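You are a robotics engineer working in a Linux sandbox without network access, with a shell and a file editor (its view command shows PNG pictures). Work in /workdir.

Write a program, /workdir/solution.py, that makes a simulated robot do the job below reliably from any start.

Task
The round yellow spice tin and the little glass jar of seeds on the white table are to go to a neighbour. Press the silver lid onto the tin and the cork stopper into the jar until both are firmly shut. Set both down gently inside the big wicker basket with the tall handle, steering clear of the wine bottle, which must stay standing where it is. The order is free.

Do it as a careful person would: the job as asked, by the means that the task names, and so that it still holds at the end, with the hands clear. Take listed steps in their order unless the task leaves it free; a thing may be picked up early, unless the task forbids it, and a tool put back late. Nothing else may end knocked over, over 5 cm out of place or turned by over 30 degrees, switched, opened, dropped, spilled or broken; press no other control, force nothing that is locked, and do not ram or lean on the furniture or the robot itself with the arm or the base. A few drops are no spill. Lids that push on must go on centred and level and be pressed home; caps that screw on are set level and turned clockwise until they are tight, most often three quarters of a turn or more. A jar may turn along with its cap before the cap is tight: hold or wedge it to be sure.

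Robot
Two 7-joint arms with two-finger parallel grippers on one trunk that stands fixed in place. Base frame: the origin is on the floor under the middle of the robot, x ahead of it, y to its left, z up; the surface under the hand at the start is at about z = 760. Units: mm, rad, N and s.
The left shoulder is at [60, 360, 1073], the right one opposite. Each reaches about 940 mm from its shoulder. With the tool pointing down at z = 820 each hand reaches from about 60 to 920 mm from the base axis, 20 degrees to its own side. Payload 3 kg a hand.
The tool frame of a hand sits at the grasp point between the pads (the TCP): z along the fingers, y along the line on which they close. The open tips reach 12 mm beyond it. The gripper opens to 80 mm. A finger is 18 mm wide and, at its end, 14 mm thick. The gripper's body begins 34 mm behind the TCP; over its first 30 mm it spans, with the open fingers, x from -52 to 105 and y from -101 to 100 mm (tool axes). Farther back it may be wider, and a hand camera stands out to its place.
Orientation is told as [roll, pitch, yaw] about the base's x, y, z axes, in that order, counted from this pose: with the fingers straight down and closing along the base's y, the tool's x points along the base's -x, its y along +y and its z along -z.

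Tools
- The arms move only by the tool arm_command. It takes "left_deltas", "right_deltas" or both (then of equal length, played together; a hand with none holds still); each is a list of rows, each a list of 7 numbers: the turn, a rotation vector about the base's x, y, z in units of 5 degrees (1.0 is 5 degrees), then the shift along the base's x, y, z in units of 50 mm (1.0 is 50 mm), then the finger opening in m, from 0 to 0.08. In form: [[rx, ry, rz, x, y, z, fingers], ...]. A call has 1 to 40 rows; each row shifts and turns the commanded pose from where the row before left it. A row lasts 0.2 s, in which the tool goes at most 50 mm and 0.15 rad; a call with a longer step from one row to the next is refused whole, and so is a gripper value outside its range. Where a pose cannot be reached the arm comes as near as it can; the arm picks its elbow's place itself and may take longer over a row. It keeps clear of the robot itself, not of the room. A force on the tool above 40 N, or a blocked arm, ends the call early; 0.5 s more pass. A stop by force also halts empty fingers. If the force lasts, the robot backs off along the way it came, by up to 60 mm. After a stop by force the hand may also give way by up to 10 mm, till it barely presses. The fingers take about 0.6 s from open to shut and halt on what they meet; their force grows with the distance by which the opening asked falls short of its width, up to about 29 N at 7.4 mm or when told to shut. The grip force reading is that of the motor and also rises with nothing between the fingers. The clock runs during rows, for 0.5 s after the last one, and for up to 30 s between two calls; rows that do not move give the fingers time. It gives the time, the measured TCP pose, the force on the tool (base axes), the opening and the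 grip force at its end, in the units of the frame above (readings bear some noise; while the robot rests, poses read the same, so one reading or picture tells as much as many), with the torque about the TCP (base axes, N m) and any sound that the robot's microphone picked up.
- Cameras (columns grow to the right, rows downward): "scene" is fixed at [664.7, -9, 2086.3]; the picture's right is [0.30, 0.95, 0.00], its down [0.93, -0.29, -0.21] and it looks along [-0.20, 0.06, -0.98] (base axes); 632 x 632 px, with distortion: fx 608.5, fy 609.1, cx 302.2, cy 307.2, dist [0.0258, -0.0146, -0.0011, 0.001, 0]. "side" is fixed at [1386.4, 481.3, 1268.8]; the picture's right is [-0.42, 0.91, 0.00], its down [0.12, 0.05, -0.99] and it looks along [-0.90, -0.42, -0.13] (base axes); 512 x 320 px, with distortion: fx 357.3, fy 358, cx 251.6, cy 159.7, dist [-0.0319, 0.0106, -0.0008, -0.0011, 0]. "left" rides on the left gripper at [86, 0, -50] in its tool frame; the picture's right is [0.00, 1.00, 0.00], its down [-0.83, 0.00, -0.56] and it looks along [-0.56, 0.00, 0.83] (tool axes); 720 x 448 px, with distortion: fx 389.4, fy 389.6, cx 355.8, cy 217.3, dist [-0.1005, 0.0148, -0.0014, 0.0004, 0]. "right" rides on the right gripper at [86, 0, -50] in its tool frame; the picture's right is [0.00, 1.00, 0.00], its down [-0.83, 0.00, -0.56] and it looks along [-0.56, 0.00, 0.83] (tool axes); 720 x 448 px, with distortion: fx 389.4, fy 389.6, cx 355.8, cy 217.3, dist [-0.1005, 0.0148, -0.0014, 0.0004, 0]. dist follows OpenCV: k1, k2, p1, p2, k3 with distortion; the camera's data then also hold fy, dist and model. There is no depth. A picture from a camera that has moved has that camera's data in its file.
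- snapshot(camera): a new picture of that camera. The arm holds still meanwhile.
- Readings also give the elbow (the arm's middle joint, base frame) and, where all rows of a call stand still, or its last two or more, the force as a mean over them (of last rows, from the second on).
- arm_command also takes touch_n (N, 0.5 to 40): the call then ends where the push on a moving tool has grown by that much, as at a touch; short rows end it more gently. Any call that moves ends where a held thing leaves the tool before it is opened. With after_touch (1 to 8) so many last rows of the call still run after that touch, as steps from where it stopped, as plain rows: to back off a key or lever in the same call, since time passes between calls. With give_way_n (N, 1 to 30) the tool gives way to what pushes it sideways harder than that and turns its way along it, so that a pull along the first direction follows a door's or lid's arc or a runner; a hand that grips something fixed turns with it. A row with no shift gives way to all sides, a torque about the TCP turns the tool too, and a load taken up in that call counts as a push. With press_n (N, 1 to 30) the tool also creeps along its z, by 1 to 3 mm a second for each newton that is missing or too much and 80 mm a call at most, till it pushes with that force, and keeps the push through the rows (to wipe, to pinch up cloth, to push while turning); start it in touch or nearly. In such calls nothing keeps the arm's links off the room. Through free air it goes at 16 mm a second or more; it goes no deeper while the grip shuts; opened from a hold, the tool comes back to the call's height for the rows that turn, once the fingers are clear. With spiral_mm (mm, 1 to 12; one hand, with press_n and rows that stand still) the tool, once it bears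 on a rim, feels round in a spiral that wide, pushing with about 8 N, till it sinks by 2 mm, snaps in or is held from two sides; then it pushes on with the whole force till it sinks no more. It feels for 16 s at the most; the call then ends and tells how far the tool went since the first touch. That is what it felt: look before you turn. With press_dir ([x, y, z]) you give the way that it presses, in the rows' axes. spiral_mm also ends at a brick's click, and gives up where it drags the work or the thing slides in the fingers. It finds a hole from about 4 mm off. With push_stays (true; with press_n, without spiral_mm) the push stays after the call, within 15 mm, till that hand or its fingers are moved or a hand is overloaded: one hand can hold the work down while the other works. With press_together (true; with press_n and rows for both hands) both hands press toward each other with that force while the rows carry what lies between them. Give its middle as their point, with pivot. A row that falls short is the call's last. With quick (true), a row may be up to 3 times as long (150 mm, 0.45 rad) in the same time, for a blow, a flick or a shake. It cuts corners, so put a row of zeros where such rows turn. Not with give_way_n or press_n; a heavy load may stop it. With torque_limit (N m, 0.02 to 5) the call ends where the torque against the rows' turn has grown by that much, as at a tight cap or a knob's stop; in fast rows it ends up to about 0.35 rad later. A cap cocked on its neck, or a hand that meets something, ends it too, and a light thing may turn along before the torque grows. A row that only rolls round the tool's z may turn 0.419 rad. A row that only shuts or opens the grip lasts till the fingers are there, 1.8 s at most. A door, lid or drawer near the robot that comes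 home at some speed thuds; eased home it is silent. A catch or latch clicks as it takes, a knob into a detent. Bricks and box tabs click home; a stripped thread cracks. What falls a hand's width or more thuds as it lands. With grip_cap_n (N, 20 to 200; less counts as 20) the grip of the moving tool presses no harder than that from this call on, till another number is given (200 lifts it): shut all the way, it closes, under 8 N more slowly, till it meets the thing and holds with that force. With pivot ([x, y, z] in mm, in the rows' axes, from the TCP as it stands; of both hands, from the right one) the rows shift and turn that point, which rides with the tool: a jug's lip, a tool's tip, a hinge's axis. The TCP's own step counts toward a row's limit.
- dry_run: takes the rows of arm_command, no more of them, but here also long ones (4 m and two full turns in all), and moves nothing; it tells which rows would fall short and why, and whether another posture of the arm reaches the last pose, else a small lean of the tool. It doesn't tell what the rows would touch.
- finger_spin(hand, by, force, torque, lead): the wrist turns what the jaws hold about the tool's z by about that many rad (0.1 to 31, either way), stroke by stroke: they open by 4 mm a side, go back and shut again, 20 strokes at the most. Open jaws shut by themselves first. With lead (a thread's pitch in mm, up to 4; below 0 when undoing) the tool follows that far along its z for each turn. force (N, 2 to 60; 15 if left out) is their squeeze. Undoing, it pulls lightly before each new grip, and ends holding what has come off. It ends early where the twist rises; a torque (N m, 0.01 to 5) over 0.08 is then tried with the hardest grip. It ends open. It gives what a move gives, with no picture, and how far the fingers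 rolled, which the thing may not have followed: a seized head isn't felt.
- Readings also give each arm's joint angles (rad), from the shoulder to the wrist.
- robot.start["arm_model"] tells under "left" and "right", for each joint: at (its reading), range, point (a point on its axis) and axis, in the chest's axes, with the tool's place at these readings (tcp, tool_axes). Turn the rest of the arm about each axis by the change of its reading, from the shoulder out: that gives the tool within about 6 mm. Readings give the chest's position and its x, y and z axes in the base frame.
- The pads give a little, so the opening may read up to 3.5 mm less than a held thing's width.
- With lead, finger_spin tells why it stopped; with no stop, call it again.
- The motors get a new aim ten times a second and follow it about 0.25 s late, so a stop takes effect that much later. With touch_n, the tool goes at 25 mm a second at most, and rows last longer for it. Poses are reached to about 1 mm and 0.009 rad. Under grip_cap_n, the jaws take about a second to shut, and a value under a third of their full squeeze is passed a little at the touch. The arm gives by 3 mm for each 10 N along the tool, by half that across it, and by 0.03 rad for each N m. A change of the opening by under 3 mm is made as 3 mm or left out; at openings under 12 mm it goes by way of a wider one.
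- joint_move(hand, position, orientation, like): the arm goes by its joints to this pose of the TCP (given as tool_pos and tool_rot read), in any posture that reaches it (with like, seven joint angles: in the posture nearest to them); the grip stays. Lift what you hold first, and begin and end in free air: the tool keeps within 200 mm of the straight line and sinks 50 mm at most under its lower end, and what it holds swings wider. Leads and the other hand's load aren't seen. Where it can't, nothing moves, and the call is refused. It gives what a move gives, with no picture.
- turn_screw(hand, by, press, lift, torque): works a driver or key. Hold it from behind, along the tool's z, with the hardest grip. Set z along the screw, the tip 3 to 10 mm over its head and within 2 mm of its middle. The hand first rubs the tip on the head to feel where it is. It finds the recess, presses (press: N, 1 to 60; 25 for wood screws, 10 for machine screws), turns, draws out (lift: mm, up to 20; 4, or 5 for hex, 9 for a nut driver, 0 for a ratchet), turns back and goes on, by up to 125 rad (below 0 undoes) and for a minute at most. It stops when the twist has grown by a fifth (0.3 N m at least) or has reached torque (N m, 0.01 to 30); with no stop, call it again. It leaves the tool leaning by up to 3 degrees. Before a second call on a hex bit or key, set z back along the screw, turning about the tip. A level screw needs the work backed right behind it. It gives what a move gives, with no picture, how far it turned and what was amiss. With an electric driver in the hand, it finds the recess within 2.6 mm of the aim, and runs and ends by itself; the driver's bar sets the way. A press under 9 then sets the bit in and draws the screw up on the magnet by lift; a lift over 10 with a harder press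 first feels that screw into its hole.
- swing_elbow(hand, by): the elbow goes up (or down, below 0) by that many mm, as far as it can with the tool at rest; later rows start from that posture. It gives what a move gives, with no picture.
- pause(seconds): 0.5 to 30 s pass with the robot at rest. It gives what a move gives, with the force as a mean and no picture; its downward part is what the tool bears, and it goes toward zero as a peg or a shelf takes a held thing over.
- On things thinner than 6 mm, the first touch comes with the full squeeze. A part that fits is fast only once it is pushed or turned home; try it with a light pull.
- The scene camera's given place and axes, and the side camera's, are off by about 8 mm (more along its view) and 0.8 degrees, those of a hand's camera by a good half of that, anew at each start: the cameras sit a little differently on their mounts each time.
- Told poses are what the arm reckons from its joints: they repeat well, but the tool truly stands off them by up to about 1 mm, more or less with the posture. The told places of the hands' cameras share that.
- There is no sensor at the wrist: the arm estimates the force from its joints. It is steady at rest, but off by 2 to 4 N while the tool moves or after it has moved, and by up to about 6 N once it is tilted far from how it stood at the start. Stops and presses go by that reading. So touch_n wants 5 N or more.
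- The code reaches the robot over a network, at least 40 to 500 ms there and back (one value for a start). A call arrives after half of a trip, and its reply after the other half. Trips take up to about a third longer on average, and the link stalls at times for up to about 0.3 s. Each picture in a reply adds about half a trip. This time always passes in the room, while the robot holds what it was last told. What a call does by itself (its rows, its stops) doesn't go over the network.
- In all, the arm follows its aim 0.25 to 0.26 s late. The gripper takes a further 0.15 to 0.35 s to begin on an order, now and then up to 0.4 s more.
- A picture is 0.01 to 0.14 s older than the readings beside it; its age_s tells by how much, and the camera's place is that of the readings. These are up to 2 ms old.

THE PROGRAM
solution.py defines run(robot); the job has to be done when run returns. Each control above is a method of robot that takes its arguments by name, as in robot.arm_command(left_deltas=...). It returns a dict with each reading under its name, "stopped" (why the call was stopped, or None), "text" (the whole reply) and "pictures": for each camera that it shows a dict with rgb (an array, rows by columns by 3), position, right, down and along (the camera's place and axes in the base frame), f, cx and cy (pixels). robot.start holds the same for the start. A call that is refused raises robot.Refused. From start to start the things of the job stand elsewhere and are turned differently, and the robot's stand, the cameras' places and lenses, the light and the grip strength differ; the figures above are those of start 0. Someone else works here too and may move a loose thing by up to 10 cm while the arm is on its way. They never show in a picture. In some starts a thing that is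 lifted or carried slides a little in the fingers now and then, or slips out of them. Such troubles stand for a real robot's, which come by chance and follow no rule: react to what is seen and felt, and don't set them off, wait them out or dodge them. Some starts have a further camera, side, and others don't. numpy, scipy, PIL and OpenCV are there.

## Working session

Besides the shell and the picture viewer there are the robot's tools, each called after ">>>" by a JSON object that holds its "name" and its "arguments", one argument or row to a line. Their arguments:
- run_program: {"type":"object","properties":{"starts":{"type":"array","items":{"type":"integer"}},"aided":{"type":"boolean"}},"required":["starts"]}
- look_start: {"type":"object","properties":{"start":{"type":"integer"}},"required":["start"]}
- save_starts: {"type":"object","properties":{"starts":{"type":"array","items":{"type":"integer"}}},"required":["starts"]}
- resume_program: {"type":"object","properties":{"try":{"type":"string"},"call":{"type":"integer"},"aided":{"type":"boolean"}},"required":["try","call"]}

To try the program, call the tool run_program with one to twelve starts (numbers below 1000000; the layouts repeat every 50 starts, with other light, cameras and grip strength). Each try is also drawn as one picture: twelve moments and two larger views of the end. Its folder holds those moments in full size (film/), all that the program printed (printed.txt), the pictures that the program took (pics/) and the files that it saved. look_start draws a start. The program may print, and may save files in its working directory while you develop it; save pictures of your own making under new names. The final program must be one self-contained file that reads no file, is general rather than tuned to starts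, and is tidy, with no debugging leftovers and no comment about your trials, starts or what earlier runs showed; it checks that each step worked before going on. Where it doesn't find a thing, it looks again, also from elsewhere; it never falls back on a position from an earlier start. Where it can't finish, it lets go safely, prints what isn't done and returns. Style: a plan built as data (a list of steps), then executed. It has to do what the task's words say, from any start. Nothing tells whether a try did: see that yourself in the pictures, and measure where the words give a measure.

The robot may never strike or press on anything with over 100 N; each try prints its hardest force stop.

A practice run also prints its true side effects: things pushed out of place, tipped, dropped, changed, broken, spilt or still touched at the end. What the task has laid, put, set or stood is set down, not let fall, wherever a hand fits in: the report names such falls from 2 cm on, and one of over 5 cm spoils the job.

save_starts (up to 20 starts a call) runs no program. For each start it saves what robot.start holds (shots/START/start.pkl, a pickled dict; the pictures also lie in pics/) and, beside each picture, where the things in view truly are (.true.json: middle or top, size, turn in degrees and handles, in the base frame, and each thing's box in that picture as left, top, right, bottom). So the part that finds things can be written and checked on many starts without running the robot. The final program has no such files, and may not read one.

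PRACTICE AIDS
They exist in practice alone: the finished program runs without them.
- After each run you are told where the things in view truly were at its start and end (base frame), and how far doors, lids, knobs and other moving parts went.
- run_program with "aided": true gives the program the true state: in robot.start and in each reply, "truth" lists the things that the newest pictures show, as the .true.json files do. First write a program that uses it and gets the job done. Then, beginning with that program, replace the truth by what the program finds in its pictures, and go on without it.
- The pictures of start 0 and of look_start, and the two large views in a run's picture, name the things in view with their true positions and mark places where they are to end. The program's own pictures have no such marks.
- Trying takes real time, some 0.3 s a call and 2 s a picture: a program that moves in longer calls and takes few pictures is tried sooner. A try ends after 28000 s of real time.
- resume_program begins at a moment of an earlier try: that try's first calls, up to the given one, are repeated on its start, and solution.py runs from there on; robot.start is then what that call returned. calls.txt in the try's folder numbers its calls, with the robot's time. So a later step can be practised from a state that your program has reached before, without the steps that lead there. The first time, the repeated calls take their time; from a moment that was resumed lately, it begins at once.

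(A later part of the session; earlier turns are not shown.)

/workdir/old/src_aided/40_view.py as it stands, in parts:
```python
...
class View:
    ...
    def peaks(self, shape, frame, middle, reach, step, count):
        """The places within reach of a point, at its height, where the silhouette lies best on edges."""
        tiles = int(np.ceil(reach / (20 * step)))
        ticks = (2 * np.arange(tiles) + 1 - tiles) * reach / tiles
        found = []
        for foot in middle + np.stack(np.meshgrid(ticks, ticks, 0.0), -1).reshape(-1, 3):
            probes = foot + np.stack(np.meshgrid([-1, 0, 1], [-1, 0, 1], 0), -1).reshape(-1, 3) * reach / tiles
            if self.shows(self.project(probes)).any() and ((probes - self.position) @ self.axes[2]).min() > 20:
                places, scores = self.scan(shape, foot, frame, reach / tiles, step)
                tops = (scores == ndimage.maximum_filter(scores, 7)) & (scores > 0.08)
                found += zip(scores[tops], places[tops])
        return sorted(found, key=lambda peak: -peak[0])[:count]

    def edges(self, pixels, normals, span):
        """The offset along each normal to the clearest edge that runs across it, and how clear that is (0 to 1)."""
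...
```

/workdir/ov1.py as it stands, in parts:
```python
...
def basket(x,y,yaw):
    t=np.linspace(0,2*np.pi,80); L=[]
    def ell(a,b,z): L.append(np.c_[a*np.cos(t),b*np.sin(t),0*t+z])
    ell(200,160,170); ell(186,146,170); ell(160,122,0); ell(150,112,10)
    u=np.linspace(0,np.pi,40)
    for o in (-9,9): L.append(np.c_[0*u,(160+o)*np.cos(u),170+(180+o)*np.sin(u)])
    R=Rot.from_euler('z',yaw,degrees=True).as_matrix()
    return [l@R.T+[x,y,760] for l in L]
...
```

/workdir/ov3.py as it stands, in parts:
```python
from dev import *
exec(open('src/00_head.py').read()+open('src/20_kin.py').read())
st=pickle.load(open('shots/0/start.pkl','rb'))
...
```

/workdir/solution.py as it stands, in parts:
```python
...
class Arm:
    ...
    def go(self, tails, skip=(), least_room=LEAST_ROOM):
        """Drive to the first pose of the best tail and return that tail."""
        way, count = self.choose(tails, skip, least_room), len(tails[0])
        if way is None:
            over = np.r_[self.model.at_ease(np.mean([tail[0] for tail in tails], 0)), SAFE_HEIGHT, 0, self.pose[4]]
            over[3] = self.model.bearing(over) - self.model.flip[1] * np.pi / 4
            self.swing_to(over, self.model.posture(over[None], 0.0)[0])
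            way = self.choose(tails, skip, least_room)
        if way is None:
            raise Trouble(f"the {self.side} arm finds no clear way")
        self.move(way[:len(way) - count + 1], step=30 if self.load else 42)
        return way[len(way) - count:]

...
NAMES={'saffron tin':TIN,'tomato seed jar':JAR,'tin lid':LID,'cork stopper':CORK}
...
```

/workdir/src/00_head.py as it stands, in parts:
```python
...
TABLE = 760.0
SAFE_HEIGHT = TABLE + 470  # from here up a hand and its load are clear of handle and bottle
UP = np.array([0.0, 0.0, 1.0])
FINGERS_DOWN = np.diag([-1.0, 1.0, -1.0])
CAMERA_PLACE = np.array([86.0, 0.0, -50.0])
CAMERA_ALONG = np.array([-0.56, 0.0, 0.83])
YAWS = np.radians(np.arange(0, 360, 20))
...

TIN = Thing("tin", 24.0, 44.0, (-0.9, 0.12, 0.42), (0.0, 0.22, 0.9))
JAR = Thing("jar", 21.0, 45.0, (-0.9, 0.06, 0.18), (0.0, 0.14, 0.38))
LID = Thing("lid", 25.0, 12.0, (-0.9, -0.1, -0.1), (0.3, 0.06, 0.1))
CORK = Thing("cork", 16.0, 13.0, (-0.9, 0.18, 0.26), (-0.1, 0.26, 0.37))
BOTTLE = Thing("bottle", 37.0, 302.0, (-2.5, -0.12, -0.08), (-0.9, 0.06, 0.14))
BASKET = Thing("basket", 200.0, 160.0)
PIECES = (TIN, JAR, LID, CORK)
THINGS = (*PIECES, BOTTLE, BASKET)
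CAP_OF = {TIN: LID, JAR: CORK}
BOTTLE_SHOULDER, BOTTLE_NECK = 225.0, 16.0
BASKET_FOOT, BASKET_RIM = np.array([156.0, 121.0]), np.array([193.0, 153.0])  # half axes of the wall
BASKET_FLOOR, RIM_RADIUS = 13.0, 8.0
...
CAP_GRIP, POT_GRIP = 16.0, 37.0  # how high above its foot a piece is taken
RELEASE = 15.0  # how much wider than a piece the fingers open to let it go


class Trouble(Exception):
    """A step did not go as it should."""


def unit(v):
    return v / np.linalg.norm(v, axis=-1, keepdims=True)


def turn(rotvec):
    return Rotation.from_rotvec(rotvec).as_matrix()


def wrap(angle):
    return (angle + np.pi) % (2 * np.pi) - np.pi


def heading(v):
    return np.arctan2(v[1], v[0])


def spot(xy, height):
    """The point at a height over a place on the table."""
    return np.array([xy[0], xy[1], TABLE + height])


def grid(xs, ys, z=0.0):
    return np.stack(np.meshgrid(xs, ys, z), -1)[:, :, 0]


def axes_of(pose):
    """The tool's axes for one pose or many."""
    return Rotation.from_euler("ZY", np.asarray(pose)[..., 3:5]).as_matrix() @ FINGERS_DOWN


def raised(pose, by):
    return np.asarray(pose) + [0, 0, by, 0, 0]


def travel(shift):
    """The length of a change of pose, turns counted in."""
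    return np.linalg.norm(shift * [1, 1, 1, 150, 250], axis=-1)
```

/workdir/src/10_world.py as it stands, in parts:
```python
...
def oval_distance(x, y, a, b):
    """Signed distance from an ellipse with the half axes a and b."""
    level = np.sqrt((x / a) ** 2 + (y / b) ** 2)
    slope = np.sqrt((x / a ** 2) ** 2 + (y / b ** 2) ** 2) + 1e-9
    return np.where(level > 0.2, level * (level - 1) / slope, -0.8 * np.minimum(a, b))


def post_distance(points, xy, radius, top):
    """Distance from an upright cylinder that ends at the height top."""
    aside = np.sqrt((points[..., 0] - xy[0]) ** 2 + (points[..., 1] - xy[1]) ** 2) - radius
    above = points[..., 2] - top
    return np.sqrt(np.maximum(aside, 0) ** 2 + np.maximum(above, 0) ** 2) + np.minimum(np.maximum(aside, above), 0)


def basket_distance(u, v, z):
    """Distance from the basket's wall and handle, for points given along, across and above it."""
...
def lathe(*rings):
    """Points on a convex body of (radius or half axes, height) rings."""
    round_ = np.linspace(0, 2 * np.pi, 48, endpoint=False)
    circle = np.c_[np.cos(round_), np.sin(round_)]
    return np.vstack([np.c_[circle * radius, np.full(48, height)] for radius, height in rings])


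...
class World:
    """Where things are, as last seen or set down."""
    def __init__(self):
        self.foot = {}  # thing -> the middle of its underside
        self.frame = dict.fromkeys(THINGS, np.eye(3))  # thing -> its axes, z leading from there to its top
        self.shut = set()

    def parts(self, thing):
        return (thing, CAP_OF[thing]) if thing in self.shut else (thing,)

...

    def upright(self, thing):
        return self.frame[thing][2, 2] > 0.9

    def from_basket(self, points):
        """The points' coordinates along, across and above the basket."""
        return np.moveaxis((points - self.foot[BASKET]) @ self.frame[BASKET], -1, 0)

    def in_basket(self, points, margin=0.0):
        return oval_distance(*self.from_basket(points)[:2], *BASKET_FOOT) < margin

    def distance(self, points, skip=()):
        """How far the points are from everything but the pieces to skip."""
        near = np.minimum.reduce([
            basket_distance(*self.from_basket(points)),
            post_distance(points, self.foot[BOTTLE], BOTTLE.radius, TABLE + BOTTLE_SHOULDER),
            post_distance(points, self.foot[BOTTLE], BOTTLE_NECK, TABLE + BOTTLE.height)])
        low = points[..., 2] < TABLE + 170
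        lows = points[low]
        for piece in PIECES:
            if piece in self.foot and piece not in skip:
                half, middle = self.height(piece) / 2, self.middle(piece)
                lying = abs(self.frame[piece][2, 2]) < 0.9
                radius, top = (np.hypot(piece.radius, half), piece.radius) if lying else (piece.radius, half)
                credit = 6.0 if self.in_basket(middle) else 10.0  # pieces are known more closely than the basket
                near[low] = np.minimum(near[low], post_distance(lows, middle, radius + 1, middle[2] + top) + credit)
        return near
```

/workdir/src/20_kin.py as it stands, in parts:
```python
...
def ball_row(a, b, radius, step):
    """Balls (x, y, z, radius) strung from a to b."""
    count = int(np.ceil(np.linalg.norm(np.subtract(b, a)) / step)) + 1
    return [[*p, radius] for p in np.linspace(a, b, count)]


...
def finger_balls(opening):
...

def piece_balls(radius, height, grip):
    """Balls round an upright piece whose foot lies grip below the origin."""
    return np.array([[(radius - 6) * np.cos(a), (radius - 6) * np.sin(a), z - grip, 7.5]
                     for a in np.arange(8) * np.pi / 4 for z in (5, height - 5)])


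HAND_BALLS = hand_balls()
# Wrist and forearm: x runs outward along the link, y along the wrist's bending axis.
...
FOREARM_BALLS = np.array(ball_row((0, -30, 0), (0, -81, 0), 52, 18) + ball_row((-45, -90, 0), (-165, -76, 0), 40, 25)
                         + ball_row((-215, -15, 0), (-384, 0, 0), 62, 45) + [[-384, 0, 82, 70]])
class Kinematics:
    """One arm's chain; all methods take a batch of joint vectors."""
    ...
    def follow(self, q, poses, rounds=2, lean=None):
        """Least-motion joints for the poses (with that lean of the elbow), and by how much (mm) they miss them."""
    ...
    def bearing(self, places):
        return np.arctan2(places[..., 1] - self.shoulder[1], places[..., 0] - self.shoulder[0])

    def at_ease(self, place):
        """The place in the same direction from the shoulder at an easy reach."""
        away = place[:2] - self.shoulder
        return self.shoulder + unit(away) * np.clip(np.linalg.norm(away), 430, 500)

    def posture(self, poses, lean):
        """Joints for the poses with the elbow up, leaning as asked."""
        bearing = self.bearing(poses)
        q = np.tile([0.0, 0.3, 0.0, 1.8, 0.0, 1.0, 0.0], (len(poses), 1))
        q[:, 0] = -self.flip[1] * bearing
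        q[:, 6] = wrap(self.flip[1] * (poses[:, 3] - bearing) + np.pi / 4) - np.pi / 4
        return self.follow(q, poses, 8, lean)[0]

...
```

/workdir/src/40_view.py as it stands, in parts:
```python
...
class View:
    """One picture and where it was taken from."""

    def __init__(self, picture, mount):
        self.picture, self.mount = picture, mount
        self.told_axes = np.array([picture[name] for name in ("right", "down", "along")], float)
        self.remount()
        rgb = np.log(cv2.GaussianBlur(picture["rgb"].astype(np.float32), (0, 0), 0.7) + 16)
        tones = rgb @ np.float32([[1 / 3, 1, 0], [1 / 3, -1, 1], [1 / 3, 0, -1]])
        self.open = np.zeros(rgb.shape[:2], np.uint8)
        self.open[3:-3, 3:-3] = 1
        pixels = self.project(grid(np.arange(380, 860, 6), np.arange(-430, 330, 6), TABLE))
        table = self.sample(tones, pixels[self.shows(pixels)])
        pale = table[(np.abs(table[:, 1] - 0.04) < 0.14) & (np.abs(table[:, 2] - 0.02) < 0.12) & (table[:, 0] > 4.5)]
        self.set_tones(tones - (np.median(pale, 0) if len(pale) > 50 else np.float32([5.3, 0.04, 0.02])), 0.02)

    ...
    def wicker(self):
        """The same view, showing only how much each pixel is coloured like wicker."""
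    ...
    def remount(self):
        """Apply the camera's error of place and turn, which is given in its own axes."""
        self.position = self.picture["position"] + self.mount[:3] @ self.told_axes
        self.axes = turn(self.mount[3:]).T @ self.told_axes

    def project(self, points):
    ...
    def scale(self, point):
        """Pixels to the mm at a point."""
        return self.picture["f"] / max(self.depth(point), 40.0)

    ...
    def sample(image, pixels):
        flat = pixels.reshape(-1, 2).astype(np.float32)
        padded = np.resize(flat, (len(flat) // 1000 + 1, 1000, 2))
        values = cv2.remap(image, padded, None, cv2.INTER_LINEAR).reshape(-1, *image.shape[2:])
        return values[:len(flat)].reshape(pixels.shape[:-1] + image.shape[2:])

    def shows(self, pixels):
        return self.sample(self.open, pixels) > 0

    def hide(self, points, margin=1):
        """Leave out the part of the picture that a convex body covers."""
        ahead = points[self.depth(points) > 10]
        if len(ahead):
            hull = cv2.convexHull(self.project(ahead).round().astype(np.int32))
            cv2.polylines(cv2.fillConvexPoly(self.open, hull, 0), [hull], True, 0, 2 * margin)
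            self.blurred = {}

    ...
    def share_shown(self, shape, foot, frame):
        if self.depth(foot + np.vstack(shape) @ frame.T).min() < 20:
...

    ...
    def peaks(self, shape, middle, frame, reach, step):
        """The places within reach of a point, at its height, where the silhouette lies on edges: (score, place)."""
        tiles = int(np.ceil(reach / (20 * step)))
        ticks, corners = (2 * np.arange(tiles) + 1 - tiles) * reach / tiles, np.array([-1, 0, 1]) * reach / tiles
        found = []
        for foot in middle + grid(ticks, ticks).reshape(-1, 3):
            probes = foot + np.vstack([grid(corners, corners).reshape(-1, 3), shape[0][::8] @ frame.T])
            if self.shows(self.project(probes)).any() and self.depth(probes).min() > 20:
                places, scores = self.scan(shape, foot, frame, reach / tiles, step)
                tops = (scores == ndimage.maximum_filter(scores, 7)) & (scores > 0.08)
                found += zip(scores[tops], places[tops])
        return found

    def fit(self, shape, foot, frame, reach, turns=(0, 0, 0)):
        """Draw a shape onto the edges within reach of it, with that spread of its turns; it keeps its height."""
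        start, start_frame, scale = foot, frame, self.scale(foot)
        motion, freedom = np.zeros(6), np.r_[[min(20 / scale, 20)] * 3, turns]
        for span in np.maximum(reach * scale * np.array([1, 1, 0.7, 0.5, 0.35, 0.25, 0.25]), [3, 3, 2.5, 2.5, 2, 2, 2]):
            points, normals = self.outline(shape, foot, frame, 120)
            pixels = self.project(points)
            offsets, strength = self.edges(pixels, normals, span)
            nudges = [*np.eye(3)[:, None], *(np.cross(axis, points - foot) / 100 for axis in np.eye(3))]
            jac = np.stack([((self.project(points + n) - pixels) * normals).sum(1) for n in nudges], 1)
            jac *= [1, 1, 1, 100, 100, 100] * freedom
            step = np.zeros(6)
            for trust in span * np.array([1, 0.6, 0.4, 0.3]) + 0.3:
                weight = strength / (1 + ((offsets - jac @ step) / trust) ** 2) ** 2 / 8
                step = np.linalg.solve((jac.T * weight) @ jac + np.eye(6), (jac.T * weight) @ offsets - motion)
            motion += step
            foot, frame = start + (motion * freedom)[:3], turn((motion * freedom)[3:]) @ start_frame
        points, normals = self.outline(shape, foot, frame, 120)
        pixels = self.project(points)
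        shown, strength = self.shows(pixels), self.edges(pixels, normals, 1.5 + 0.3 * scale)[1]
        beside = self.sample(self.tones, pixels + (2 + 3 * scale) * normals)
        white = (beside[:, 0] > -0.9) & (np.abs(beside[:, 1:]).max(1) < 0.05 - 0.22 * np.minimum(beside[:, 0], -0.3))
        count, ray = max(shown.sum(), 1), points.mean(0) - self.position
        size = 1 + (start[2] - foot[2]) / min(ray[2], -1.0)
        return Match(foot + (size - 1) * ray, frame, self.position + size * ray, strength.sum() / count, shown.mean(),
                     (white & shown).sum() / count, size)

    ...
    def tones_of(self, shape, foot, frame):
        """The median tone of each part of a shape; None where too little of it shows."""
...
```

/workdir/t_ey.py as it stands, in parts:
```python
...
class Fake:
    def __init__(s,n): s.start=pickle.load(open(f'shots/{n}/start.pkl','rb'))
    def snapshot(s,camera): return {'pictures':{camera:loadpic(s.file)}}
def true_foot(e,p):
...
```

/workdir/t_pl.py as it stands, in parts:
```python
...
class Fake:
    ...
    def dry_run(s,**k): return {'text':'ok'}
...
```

```bash
cd /workdir && grep -h -A9 "right align" runs/012_start7/*.txt | cut -c1-210 | head -24; echo; grep -h -B3 -A4 "left the" runs/010_start3/printed.txt runs/011_start3/printed.txt runs/011_start0/printed.txt | cut -c1-300 | head -40
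```

```text
  snap 8 right align tin
   t45.0 r [453.1, -274.5, 821.7, 1.75, 0.0] F [-1.7, 1.6, 0.6] w 48.1 39.6 load lid [ 0.5  0.2 10.7] tilt 0  stopped in row 8 (right hand): the force on the tool changed by as much as was asked; the commanded 
   t47.1 r [453.5, -274.1, 820.7, 1.75, -0.0] F [-6.3, 0.2, 16.9] w 47.7 39.7 load lid [ 1.  -0.3 10.7] tilt 0 snap 
   t48.8 r [453.5, -273.9, 820.6, 1.75, -0.0] F [-0.8, 1.1, -0.1] w 65.9 0.1   
   t50.1 r [452.1, -273.7, 874.4, 1.75, -0.0] F [-1.1, 1.4, 0.6] w 65.9 0.2   
  snap 9 right shut tin
STEP shut jar
CAPTILT {0: np.float64(0.7954071942336962), 0.25: np.float64(2.8344750910018797), -0.25: np.float64(3.522436887125062), 0.45: np.float64(4.869151878138441)}
   t51.6 r [452.3, -273.7, 874.3, 1.75, -0.0] F [-1.2, 1.3, 0.6] w 55.9 0.0   
   t54.3 r [630.6, -191.1, 854.6, 1.75, -0.0] F [0.1, 1.4, 1.8] w 55.9 0.1   
--
  snap 14 right align jar
   t72.8 r [583.1, -278.1, 822.4, 2.09, 0.0] F [0.3, 1.6, 3.3] w 30.3 39.9 load cork [0.7 0.6 9.4] tilt 0  stopped in row 9 (right hand): the force on the tool changed by as much as was asked; the commanded pos
   t75.0 r [583.6, -278.3, 821.0, 2.09, 0.01] F [-5.4, 0.4, 18.8] w 30.3 40.0 load cork [0.8 0.1 9. ] tilt 0 snap 
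   t76.7 r [583.4, -278.3, 820.9, 2.09, 0.0] F [0.6, 1.4, 2.1] w 60.3 0.1   
   t78.0 r [583.5, -278.2, 874.3, 2.09, 0.0] F [-0.6, -0.1, -0.6] w 60.3 0.1   
  snap 15 right shut jar
STEP stow tin
BERTH right 21.3 27.0 [[467.51, 79.03, 1060.0, 1.84, -0.29], [515.05, 184.12, 810.0, 1.84, -0.29]] lean [0.40240818] cpu 8.1
EASE 1.2670908965430785
   t91.0 r [569.1, -111.5, 1238.8, 1.74, -0.25] F [-0.8, 1.7, 0.2] w 60.3 0.2   

   t33.7 r [448.8, -239.8, 777.1, -1.04, -0.0] F [-0.7, -0.2, 2.8] w 48.6 37.9   
  snap 6 right gripped lid
   t35.4 r [450.5, -240.4, 805.3, -1.05, 0.0] F [0.6, -1.6, 1.9] w 48.6 37.6 load lid [-0.3 -0.7 11.3] tilt 1  
   t36.8 r [450.1, -239.8, 856.6, -1.04, 0.0] F [0.4, 1.6, 2.1] w 38.7 0.0 load lid [-5.6  4.4 90.6] tilt 0  stopped in row 3 (right hand): the held thing left the tool; the commanded pose is now the measured one
TROUBLE the lid has left the fingers
  snap 7 right trouble
  snap 8 scene trouble
{'tin': ([670.0, -88.0, 782.0], 0), 'jar': ([639.0, -162.0, 782.0], 0), 'lid': ([457.0, -242.0, 766.0], 0), 'cork': ([580.0, -240.0, 766.0], 0)}
   t41.9 r [450.0, -239.9, 856.5, -1.04, 0.0] F [-0.4, 1.2, 2.6] w 69.9 0.0   
--
   t193.7 l [467.5, -88.4, 797.0, -2.45, -0.39] F [1.8, 0.4, 0.1] w 48.0 37.5   
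  snap 33 left gripped tin
   t195.7 l [468.1, -87.8, 826.7, -2.44, -0.4] F [1.3, -0.1, -0.6] w 48.0 38.0 load tin [ 6.2 -0.6 13.4] tilt 1  
   t197.3 l [468.3, -88.4, 877.5, -2.45, -0.4] F [1.5, 0.3, 0.2] w 38.1 0.1 load tin [-13.2  -1.7 104.7] tilt 85  stopped in row 3 (left hand): the held thing left the tool; the commanded pose is now the measured one
TROUBLE the tin has left the fingers
  snap 34 left trouble
  snap 35 scene trouble
{'tin': ([438.0, -125.0, 784.0], 90), 'jar': ([641.0, -161.0, 782.0], 0), 'lid': ([414.0, -140.0, 784.0], 90), 'cork': ([641.0, -161.0, 812.0], 0)}
   t202.4 l [468.1, -88.3, 877.5, -2.45, -0.4] F [1.1, 0.4, 0.2] w 69.9 0.2   
--
   t32.4 r [449.4, -240.5, 776.2, -1.05, -0.01] F [0.4, -1.7, 2.1] w 48.6 37.9   
  snap 6 right gripped lid
   t34.1 r [450.0, -239.9, 805.5, -1.04, 0.0] F [0.2, -0.6, 0.9] w 39.3 0.1 load lid [-1.6  0.5 39.5] tilt 0  
TROUBLE the lid has left the fingers
  snap 7 right trouble
  snap 8 scene trouble
{'tin': ([670.0, -88.0, 782.0], 0), 'jar': ([639.0, -162.0, 782.0], 0), 'lid': ([451.0, -241.0, 766.0], 0), 'cork': ([580.0, -240.0, 766.0], 0)}
   t39.4 r [450.4, -239.9, 806.4, -1.04, 0.0] F [0.3, -0.5, 1.2] w 69.9 0.1   
--
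  snap 12 right gripped lid
   t53.1 r [450.9, -241.5, 805.6, -1.04, 0.0] F [1.0, -0.5, 3.0] w 47.4 38.3 load lid [-0.5 -0.2 10.6] tilt 1  
   t54.5 r [451.1, -240.1, 856.3, -1.05, -0.0] F [1.1, -0.2, 1.6] w 47.4 38.4 load lid [-0.7 -0.5 10.3] tilt 0  
   t58.5 r [653.8, -100.2, 966.2, -0.08, -0.01] F [0.4, -1.3, 1.9] w 0.0 5.1 load lid [ 94.3 -46.4 199.6] tilt 179  stopped in row 14 (right hand): the held thing left the tool; the commanded pose is now the measured one
TROUBLE the lid has left the fingers
  snap 13 right trouble
  snap 14 scene trouble
{'tin': ([670.0, -88.0, 782.0], 0), 'jar': ([639.0, -163.0, 782.0], 0), 'lid': ([557.0, -138.0, 766.0], 179), 'cork': ([580.0, -240.0, 766.0], 0)}
   t63.6 r [653.7, -100.3, 966.2, -0.08, -0.01] F [-0.3, -1.1, 2.8] w 69.9 0.1   
--
  snap 19 right gripped tin
```

```bash
cd /workdir && python - <<'E'
s=open('src/00_head.py').read()
s=s.replace('(-0.9, 0.12, 0.42)','(-1.3, 0.12, 0.42)').replace('(-0.9, 0.06, 0.18)','(-1.3, 0.06, 0.18)').replace('(-0.9, -0.1, -0.1)','(-1.1, -0.1, -0.1)').replace('(-0.9, 0.18, 0.26)','(-1.3, 0.18, 0.26)')
s=s.replace('''RELEASE = 15.0  # how much wider than a piece the fingers open to let it go
''','''APPROACH, RELEASE = 24.0, 15.0  # how much wider than a piece the fingers open to take it and to let it go
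SAG = 22.0  # how far a pot can slide down and still be in the fingers
''')
s=s.replace('''def travel(shift):''','''def tilted(poses, tilt):
    return np.c_[poses[:, :4], np.full(len(poses), tilt)]


def travel(shift):''')
open('src/00_head.py','w').write(s)

s=open('src/10_world.py').read()
s=s.replace('''        self.shut = set()
''','''        self.shut = set()
        self.tumbled = set()  # pieces that may have come to rest any way up
''')
s=s.replace('''    def upright(self, thing):
        return self.frame[thing][2, 2] > 0.9
''','''    def upright(self, thing):
        return self.frame[thing][2, 2] > 0.9

    def lying(self, thing):
        return abs(self.frame[thing][2, 2]) < 0.9

    def rest(self, thing, xy, frame, floor=0.0):
        """Where the foot of a thing is when it rests in that frame with its middle over a place."""
        points = (np.vstack(self.shape(thing)) - UP * self.height(thing) / 2) @ frame.T
        return spot(xy, floor - points[:, 2].min()) - frame[:, 2] * self.height(thing) / 2
''')
s=s.replace('''        return oval_distance(*self.from_basket(points)[:2], *BASKET_FOOT) < margin''','''        return BASKET in self.foot and oval_distance(*self.from_basket(points)[:2], *BASKET_FOOT) < margin''')
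a=s.index('        near = np.minimum.reduce(['); b=s.index('        low = points')
s=s[:a]+'''        near = basket_distance(*self.from_basket(points)) if BASKET in self.foot else np.full(points.shape[:-1], 999.0)
        if BOTTLE in self.foot:
            for radius, height in ((BOTTLE.radius, BOTTLE_SHOULDER), (BOTTLE_NECK, BOTTLE.height)):
                near = np.minimum(near, post_distance(points, self.foot[BOTTLE], radius, TABLE + height))
'''+s[b:]
s=s.replace('''                lying = abs(self.frame[piece][2, 2]) < 0.9
                radius, top = (np.hypot(piece.radius, half), piece.radius) if lying else (piece.radius, half)''','''                radius, top = (np.hypot(piece.radius, half), piece.radius) if self.lying(piece) else (piece.radius, half)''')
open('src/10_world.py','w').write(s)

s=open('src/20_kin.py').read()
a=s.index('def piece_balls'); b=s.index('HAND_BALLS = ')
s=s[:a]+'''def piece_balls(radius, bottom, top):
    """Balls round an upright piece that reaches from one height to another."""
    return np.array([[(radius - 6) * np.cos(a), (radius - 6) * np.sin(a), z, 7.5]
                     for a in np.arange(8) * np.pi / 4 for z in np.linspace(bottom + 5, top - 5, 3)])


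NO_BALLS = np.zeros((0, 4))
'''+s[b:]
open('src/20_kin.py','w').write(s)

s=open('src/40_view.py').read()
s=s.replace('''        beside = self.sample(self.tones, pixels + (2 + 3 * scale) * normals)
        white = (beside[:, 0] > -0.9) & (np.abs(beside[:, 1:]).max(1) < 0.05 - 0.22 * np.minimum(beside[:, 0], -0.3))
''','''        white = self.is_white(pixels + (2 + 3 * scale) * normals)
''')
s=s.replace('''    def hide(self, points''','''    def is_white(self, pixels):
        """Whether the pixels show the table, in light or shade."""
        lightness, red, yellow = np.moveaxis(self.sample(self.tones, pixels), -1, 0)
        return (lightness > -0.9) & (np.maximum(np.abs(red), np.abs(yellow)) < 0.05 - 0.22 * np.minimum(lightness, -0.3))

    def hide(self, points''')
open('src/40_view.py','w').write(s)
E
cat > src/30_arm.py <<'E'


# ---------------------------------------------------------------- moving an arm

class Arm:
    """One arm: tries ways out on its model, then drives the best one."""

    LEAST_ROOM = 8.0
    PARK = {"left": (300.0, 680.0, 1280.0, 0.0, 0.0), "right": (300.0, -640.0, 1280.0, 0.0, 0.0)}

    def __init__(self, robot, side, world):
        self.robot, self.side, self.world = robot, side, world
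        start = robot.start
        self.model = Kinematics(start["arm_model"][side], np.array(start["chest position"]), start["chest axes"],
                                mirrored=side == "right")
        self.opening, self.pose = 80.0, np.zeros(5)
        self.retreat = []  # the poses that lead out of a tight place
        self.load = None  # the piece in the fingers
        self.load_foot, self.load_frame = np.zeros(3), np.eye(3)  # how it sits, in the tool frame
        self.load_seen = None  # where the camera saw its foot when it was taken, in the tool frame
        self.load_tilt = 0.0  # the tilt at which it was taken
        self.note(start)

    def note(self, reply):
        """Take over the readings of a reply."""
        self.joints = np.array(reply[self.side + "_joint angles"])
        self.width, self.squeeze = reply[self.side + "_grip_width"], reply[self.side + "_grasp_force"]
        self.axes = Rotation.from_euler("xyz", reply[self.side + "_tool_rot"]).as_matrix() @ FINGERS_DOWN
        yaw = self.pose[3] + wrap(np.arctan2(-self.axes[0, 1], self.axes[1, 1]) - self.pose[3])
        self.pose = np.r_[reply[self.side + "_tool_pos"], yaw, np.arctan2(self.axes[2, 0], -self.axes[2, 2])]

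    def in_tool(self, point):
        return (point - self.pose[:3]) @ self.axes

    def load_place(self):
        return self.pose[:3] + self.axes @ self.load_foot, self.axes @ self.load_frame

    def balls(self):
        """Balls round the hand and its load, in the tool frame."""
        load = NO_BALLS
        if self.load:
            sag = SAG if self.load in CAP_OF and self.world.upright(self.load) else 0.0
            load = piece_balls(self.load.radius, -sag, self.world.height(self.load))
            load[:, :3] = self.load_foot + load[:, :3] @ self.load_frame.T
        return np.vstack([HAND_BALLS, finger_balls(self.width), load])

    def finger_blocks(self):
        """Convex bodies round the fingers, for leaving them out of the hand's pictures."""
        profiles = ((10, ((-1, 13), (15, 13), (-1, -10), (18, -10))), (12, ((4, -8), (20, -8), (4, -34), (30, -34))))
        blocks = [[[x, side * (self.width / 2 + y), z] for x in (-half, half) for y, z in corners]
                  for side in (-1, 1) for half, corners in profiles]
        return self.pose[:3] + np.array(blocks) @ self.axes.T

    def bulk(self):
        """Convex bodies round the whole arm, for leaving it out of other pictures."""
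        centres, radii = self.model.balls(self.joints[None], self.balls())
        upper_arm = ball_row(self.model.points[1], centres[0, len(FOREARM_BALLS) - 1], 85, 60)
        ball = lathe((0.6, -0.8), (1, -0.2), (1, 0.2), (0.6, 0.8))[::4]
        return [row[:3] + (row[3] + 8) * ball for row in np.vstack([np.c_[centres[0], radii], upper_arm])]

    # -- planning

    def trace(self, joints, ways, hand, skip=(), hanging=NO_BALLS):
        """Follow ways (rows of poses) on the model: the room on each leg, the strain on the arm, its last joints."""
        rooms, slack, missed = [], np.inf, 0.0
        for start, end in zip(ways.swapaxes(0, 1), ways.swapaxes(0, 1)[1:]):
            room = np.inf
            for share in np.linspace(0, 1, int(travel(end - start).max() / 32) + 2)[bool(rooms):]:
                poses = start + share * (end - start)
                joints, miss = self.model.follow(joints, poses)
                slack, missed = np.minimum(slack, self.model.slack(joints)), np.maximum(missed, miss)
                centres, radii = self.model.balls(joints, hand)
                room = np.minimum(room, (centres[..., 2] - radii)[:, radii > 11].min(1) - TABLE + 10)
                centres = np.concatenate([centres, poses[:, None, :3] + hanging[:, :3]], 1)
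                room = np.minimum(room, (self.world.distance(centres, skip) - np.r_[radii, hanging[:, 3]]).min(1))
            rooms.append(room)
        strain = np.exp(-slack / 0.15) + 10 * np.maximum(missed - 3, 0) + 1000 * np.maximum(0.05 - slack, 0)
        return np.array(rooms).T, strain, joints

    def unease(self, poses, piece):
        """How awkward it is to handle a piece at each pose with the elbow up; infinite where it will not do."""
        hand = np.vstack([HAND_BALLS, finger_balls(2 * piece.radius + APPROACH)])
        rooms, strain, _ = self.trace(self.model.posture(poses, 0.0), np.stack([poses, raised(poses, 60)], 1), hand, [piece])
        room = rooms[:, 0]
        return np.where((room > self.LEAST_ROOM + 2) & (strain < 0.6), 12 * np.exp(-room / 14) + 6 * strain, np.inf)

    def can_follow(self, way):
        """Whether the arm, in its present posture, keeps clear of everything along a way that begins here."""
        way = way + [0, 0, 0, self.pose[3] + wrap(way[0, 3] - self.pose[3]) - way[0, 3], 0]
        rooms, strain, _ = self.trace(self.joints[None], way[None], self.balls(), [self.load])
        return rooms.min() >= self.LEAST_ROOM - 2 and strain < 5 and self.reaches(way)

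    def reaches(self, way):
        reply = self.robot.dry_run(**{self.side + "_deltas": self.rows(way, 400, 0.5)[:40]})
        return "fall short" not in reply["text"]

    def ways_to(self, tails):
        """Ways from here to each tail (a row of poses): over several heights and either way round."""
        here, ways = self.pose, []
        for tail in tails:
            near = wrap(tail[0][3] - here[3])
            for swing in {near, near - 2 * np.pi * np.sign(near)} if abs(near) > 1 else {near}:
                goal = np.array(tail) + [0, 0, 0, here[3] + swing - tail[0][3], 0]
                low = max(here[2], goal[0, 2])
                for height, eased in itertools.product((low, low + 45, low + 120, max(low, TABLE + 440)), (False, True)):
                    over = np.array([here, (here + goal[0]) / 2, goal[0]])
                    over[:, 2] = height
                    if eased:
                        over[1, :2] = self.model.at_ease(over[1])
                    ways.append(np.vstack([here, over, goal]))
        return np.array(ways)

    def choose(self, tails, skip=(), least_room=LEAST_ROOM):
        """The best way to one of the tails, or None."""
        ways, hand = self.ways_to(tails), self.balls()
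        rooms, strain, joints = self.trace(np.tile(self.joints, (len(ways), 1)), ways, hand, skip)
        cost = (travel(np.diff(ways, axis=1)).sum(1) / 200 + 12 * np.exp(-np.maximum(rooms, -20) / 14).sum(1)
                + 6 * strain + 2 * joints[:, 2] ** 2)
        room_now, strain_now, _ = self.trace(self.joints[None], np.array([[self.pose, self.pose]]), hand, skip)
        fit = ((strain < strain_now + 2) & (rooms[:, 1:].min(1) >= min(least_room, max(room_now.min() - 2, 5)))
               & (rooms[:, 0] >= min(self.LEAST_ROOM, room_now.min() - 2)) & (rooms[:, -1] >= least_room))
        for best in np.flatnonzero(fit)[np.argsort(cost[fit])][:12]:
            if self.reaches(ways[best][1:]):
                return ways[best][1:]
        return None

    def go(self, tails, skip=(), least_room=LEAST_ROOM):
        """Drive to the first pose of the best tail and return that tail."""
        self.back_out()
        way, count = self.choose(tails, skip, least_room), len(tails[0])
        if way is None:
            over = np.r_[self.model.at_ease(np.mean([tail[0] for tail in tails], 0)), SAFE_HEIGHT, 0, self.pose[4]]
            over[3] = self.model.bearing(over) - self.model.flip[1] * np.pi / 4
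            self.swing_to(over)
            way = self.choose(tails, skip, least_room)
        if way is None:
            raise Trouble(f"the {self.side} arm finds no clear way")
        self.move(way[:len(way) - count + 1], step=30 if self.load else 42)
        return way[len(way) - count:]

    # -- driving

    def rows(self, way, step, twist=0.14):
        """Command rows that lead from the measured pose through the poses of a way."""
        rows, pose, axes = [], self.pose, self.axes
        way = np.atleast_2d(way)
        for end in way + [0, 0, 0, 2 * np.pi * np.round((pose[3] - way[0, 3]) / (2 * np.pi)), 0]:
            shift = end - pose
            count = int(np.ceil(max(np.linalg.norm(shift[:3]) / step, np.linalg.norm(shift[3:]) / twist)))
            for between in np.linspace(pose, end, count + 1)[1:]:
                swing = Rotation.from_matrix(axes_of(between) @ axes.T).as_rotvec()
                rows.append([*np.degrees(swing) / 5, *shift[:3] / count / 50, self.opening / 1000])
                axes = axes_of(between)
            pose = end
        return np.array(rows or [self.still()]).tolist()

    def still(self):
        return [0, 0, 0, 0, 0, 0, self.opening / 1000]

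    def send(self, rows, **stops):
        reply = self.robot.arm_command(**{self.side + "_deltas": rows}, **stops)
        self.note(reply)
        self.check_load()
        return reply

    def check_load(self):
        """Raise if the piece has left the fingers; a grip that has gone slack is shut again to make sure."""
        if self.load and self.squeeze < 15:
            self.note(self.robot.arm_command(**{self.side + "_deltas": [self.still()] * 5}))
        if self.load and self.width < CORK.radius:
            piece, self.load = self.load, None
            self.world.foot[piece] = spot(self.pose, 0)
            self.world.tumbled.add(piece)
            raise Trouble(f"the {piece.name} has left the fingers")

    def move(self, way, step=20, **stops):
        """Follow a way through free air."""
        rows = self.rows(way, step)
        for first in range(0, len(rows), 40):
            stopped = self.send(rows[first:first + 40], **stops)["stopped"]
            if stopped:
                raise Trouble(stopped)
        if np.linalg.norm(self.pose[:3] - np.atleast_2d(way)[-1, :3]) > 20:
            raise Trouble(f"the {self.side} hand fell short of its goal")

    def back_out(self):
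        """Leave a tight place by the way that led into it."""
        way = [pose for pose in self.retreat if pose[2] > self.pose[2] + 10]
        if way:
            self.move(way)
        self.retreat = []

    def joint_move(self, pose, joints):
        self.note(self.robot.joint_move(hand=self.side, position=pose[:3].tolist(), like=joints.tolist(),
                                        orientation=[0.0, float(pose[4]), float(wrap(pose[3]))]))
        self.check_load()

    def swing_to(self, pose):
        """Rise above everything and go by the joints to a high pose, elbow up."""
        self.back_out()
        if self.pose[2] < SAFE_HEIGHT - 10:
            tops = [np.r_[xy, SAFE_HEIGHT, self.pose[3] + swing, self.pose[4]]
                    for xy in (self.pose[:2], self.model.at_ease(self.pose)) for swing in (-0.5, 0, 0.5)]
            way = self.choose([[top] for top in tops])
            self.move([np.r_[self.pose[:2], TABLE + 360, self.pose[3:]], tops[4]] if way is None else way, 36)
        self.joint_move(pose, self.model.posture(pose[None], 0.0)[0])

    def take_posture(self, joints):
        """Swing the elbow toward the given joints while the tool stays where it is."""
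        hops, pose = int(np.abs(joints - self.joints).max() / 0.6 + 0.93), self.pose.copy()
        stops = self.model.follow(np.linspace(self.joints, joints, hops + 1), np.tile(pose, (hops + 1, 1)), 6)[0]
        for start, end in zip(stops, stops[1:]):
            centres, radii = self.model.balls(np.linspace(start, end, 6), self.balls())
            if (self.world.distance(centres) - radii).min() < self.LEAST_ROOM:
                break
            self.joint_move(pose, end)

    def park(self):
        goal = np.array(self.PARK[self.side])
        if np.linalg.norm(self.pose[:3] - goal[:3]) > 30:
            self.swing_to(goal)

    def fingers(self, opening):
        self.opening = opening
        self.send([self.still()])

    def feel_down(self, lowest):
        """Lower the hand toward a pose till it bears on something, twice at the same height."""
        touched = np.inf
        for _ in range(8):
            if self.send(self.rows(lowest, 2.0)[:40], touch_n=5.0)["stopped"]:
                if touched - self.pose[2] < 2:
                    return
                touched = self.pose[2]
        raise Trouble(f"the {self.side} hand felt no support where it should")

    def press_till_snap(self):
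        """Press straight down, harder each time, and tell whether a snap was heard."""
        return any("snap" in str(self.send([self.still()] * 7, press_n=force, press_dir=[0, 0, -1]).get("heard"))
                   for force in (18, 24, 29))


# ---------------------------------------------------------------- ways into the basket

@dataclass
class Berth:
    """A place on the basket's floor with the way down to it."""
    arm: Arm
    way: np.ndarray  # poses, from above the rim down to the floor
    joints: np.ndarray  # the posture in which to begin
    room: float


class BerthSearch:
    """Breeds ways into the basket that keep the whole arm clear of rim and handle.

    A candidate is a place on the floor (along and across the basket), the hand's yaw and tilt, the elbow's lean
    and the slopes and bend of the way out. Its kind tells which half of the basket it leaves by
    and which side of the hand faces the handle. With grips (poses), the way ends at one of those instead.
    """

    LOW = np.array([-70, -70, -1.1, 0.0, -0.6, -0.3, -0.6, -60, -60])
    HIGH = np.array([110, 70, 1.1, 0.45, 0.6, 1.0, 0.6, 60, 60])
    RISES = np.array([0.0, 45.0, 130.0, 250.0])

    def __init__(self, arm, pot, inward=0.0, grips=None):
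        self.arm, self.pot, self.inward, self.grips = arm, pot, inward, grips
        self.hand = np.vstack([HAND_BALLS, finger_balls(2 * pot.radius + RELEASE)])
        self.hanging = piece_balls(pot.radius, -POT_GRIP - SAG, arm.world.height(pot) - POT_GRIP)

    def ways(self, genes, kinds):
        along, across, yaw, tilt, _, out, aside, bend_out, bend_aside = genes.T
        world = self.arm.world
        facing, flipped = heading(world.frame[BASKET][:, 0]) + np.pi * (kinds % 2), kinds // 2
        place = world.foot[BASKET][:2] @ [1, 1j] + (along + 1j * across) * np.exp(1j * facing)
        ends = np.c_[place.real, place.imag, np.full(len(genes), TABLE + BASKET_FLOOR + POT_GRIP),
                     facing + yaw + np.pi * flipped, tilt * (1 - 2 * flipped)]
        if self.grips is not None:
            ends[:, :4] = self.grips[np.cos(ends[:, 3:4] - self.grips[:, 3]).argmax(1), :4]
        drift, forward = (out + 1j * aside) * np.exp(1j * facing), np.exp(1j * ends[:, 3])
        back = forward * (drift / forward).real  # the fingers leave the pot without a side step
        steps = np.stack([0 * drift, back, drift, drift], 1) * self.RISES
        steps[:, -1] += (bend_out + 1j * bend_aside) * np.exp(1j * facing)
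        return ends[:, None] + np.stack(np.broadcast_arrays(steps.real, steps.imag, self.RISES, 0.0, 0.0), 2)

    def rate(self, genes, kinds):
        ways, lean = self.ways(genes, kinds), genes[:, 4]
        joints = self.arm.model.posture(ways[:, 0], lean)
        rooms, strain, joints = self.arm.trace(joints, ways, self.hand, [self.pot], self.hanging)
        room = -4 * np.logaddexp.reduce(-rooms / 4, axis=1) + 3 - 8 * strain
        return room - 6 * lean ** 2 - self.inward * genes[:, 0], room, ways, joints

    def best(self, chance):
        genes, kinds = chance.uniform(self.LOW, self.HIGH, (1200, 9)), chance.integers(0, 4, 1200)
        genes[:, 5] = 0.2 + genes[:, 3] + chance.normal(0, 0.15, 1200)
        genes[:, 6:] *= 0.4
        for spread in np.geomspace(0.14, 0.02, 10):
            order = np.argsort(-self.rate(genes, kinds)[0])
            kept = np.sort(np.concatenate([np.flatnonzero(kinds[order] == kind)[:6] for kind in range(4)]))
            parents = order[np.r_[kept, kept[np.minimum(chance.exponential(9, 260).astype(int), len(kept) - 1)]]]
            genes, kinds = genes[parents], kinds[parents]
            genes[len(kept):] += chance.normal(0, spread, (260, 9)) * (self.HIGH - self.LOW)
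            genes = np.clip(genes, self.LOW, self.HIGH)
        score, room, ways, joints = self.rate(genes, kinds)
        best = score.argmax()
        return Berth(self.arm, ways[best, ::-1], joints[best], room[best])
E
cat > src/50_eyes.py <<'E'


# ---------------------------------------------------------------- keeping track of things

class Eyes:
    """Keeps the world up to date from the cameras; a Kalman filter also learns how each sits on its mount."""

    CAMERAS = ("scene", "left", "right")
    MOUNT_SPREAD = [10, 10, 16, 0.011, 0.011, 0.011] + 2 * [3.5, 3.5, 8, 0.006, 0.006, 0.009]
    TABLE_MIDDLE, TABLE_REACH = (650.0, 0.0), 600.0

    def __init__(self, robot, world, arms):
        self.robot, self.world, self.arms = robot, world, arms
        self.mounts = np.zeros((3, 6))
        self.doubt = np.diag(np.r_[self.MOUNT_SPREAD, np.full(2 * len(THINGS), 100)] ** 2)
        self.weight = dict.fromkeys(THINGS, 0.0)  # of the looks that have gone into each thing's frame
        self.known = set()  # things that a hand's camera has recognised

    def look(self, camera, wanted=()):
        """Take a picture, update the world from it and return what it shows: thing -> match."""
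        world, view, seen = self.world, self.view(camera), {}
        missing = {thing for thing in wanted if thing not in world.foot}
        for arm in self.arms:
            if arm.load and arm.side == camera:
                seen.update(self.look_at_load(view, arm))
        for thing in sorted(world.foot, key=lambda thing: np.linalg.norm(world.middle(thing) - view.position)):
            stance = world.foot[thing], world.frame[thing]
            shown = view.share_shown(world.shape(thing), *stance)
            if shown > 0.3 and thing not in world.tumbled:
                reach = min(8 + 3 * np.sqrt(np.trace(self.expect(view, thing, world.middle(thing))[1])), 40)
                for match in self.matches(view, thing, [stance], reach, expected=thing in self.known)[:1]:
                    seen[thing] = self.record(view, thing, match)
            if thing not in seen and (thing in wanted or shown > 0.75 and thing in PIECES):
                missing.add(thing)
            elif thing not in world.tumbled:
                self.hide(view, thing)
        for group in ([BASKET], [BOTTLE], PIECES):
            seen.update(self.search(view, [thing for thing in group if thing in missing]))
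        if camera != "scene":
            self.known.update(thing for thing, match in seen.items() if match.score > 0.6)
        return seen

    def view(self, camera):
        """A new picture, with the robot left out."""
        view = View(self.robot.snapshot(camera=camera)["pictures"][camera], camera, self.mounts[self.CAMERAS.index(camera)])
        for arm in self.arms:
            for cloud in arm.finger_blocks() if arm.side == camera else arm.bulk():
                view.hide(cloud)
        return view

    def hide(self, view, thing):
        """Leave a thing out of the picture; the basket stays, since pieces are seen against it."""
        for part in self.world.shape(thing) if thing is not BASKET else ():
            view.hide(self.world.foot[thing] + part @ self.world.frame[thing].T, 3)

    def look_at_load(self, view, arm):
        """See how the piece in the fingers sits, and leave it out of the picture."""
        foot, frame = arm.load_place()
        matches = self.matches(view, arm.load, [(foot, frame)], 7, expected=True)
        for part in self.world.shape(arm.load):
            view.hide((matches[0].foot if matches else foot) + part @ frame.T, 4)
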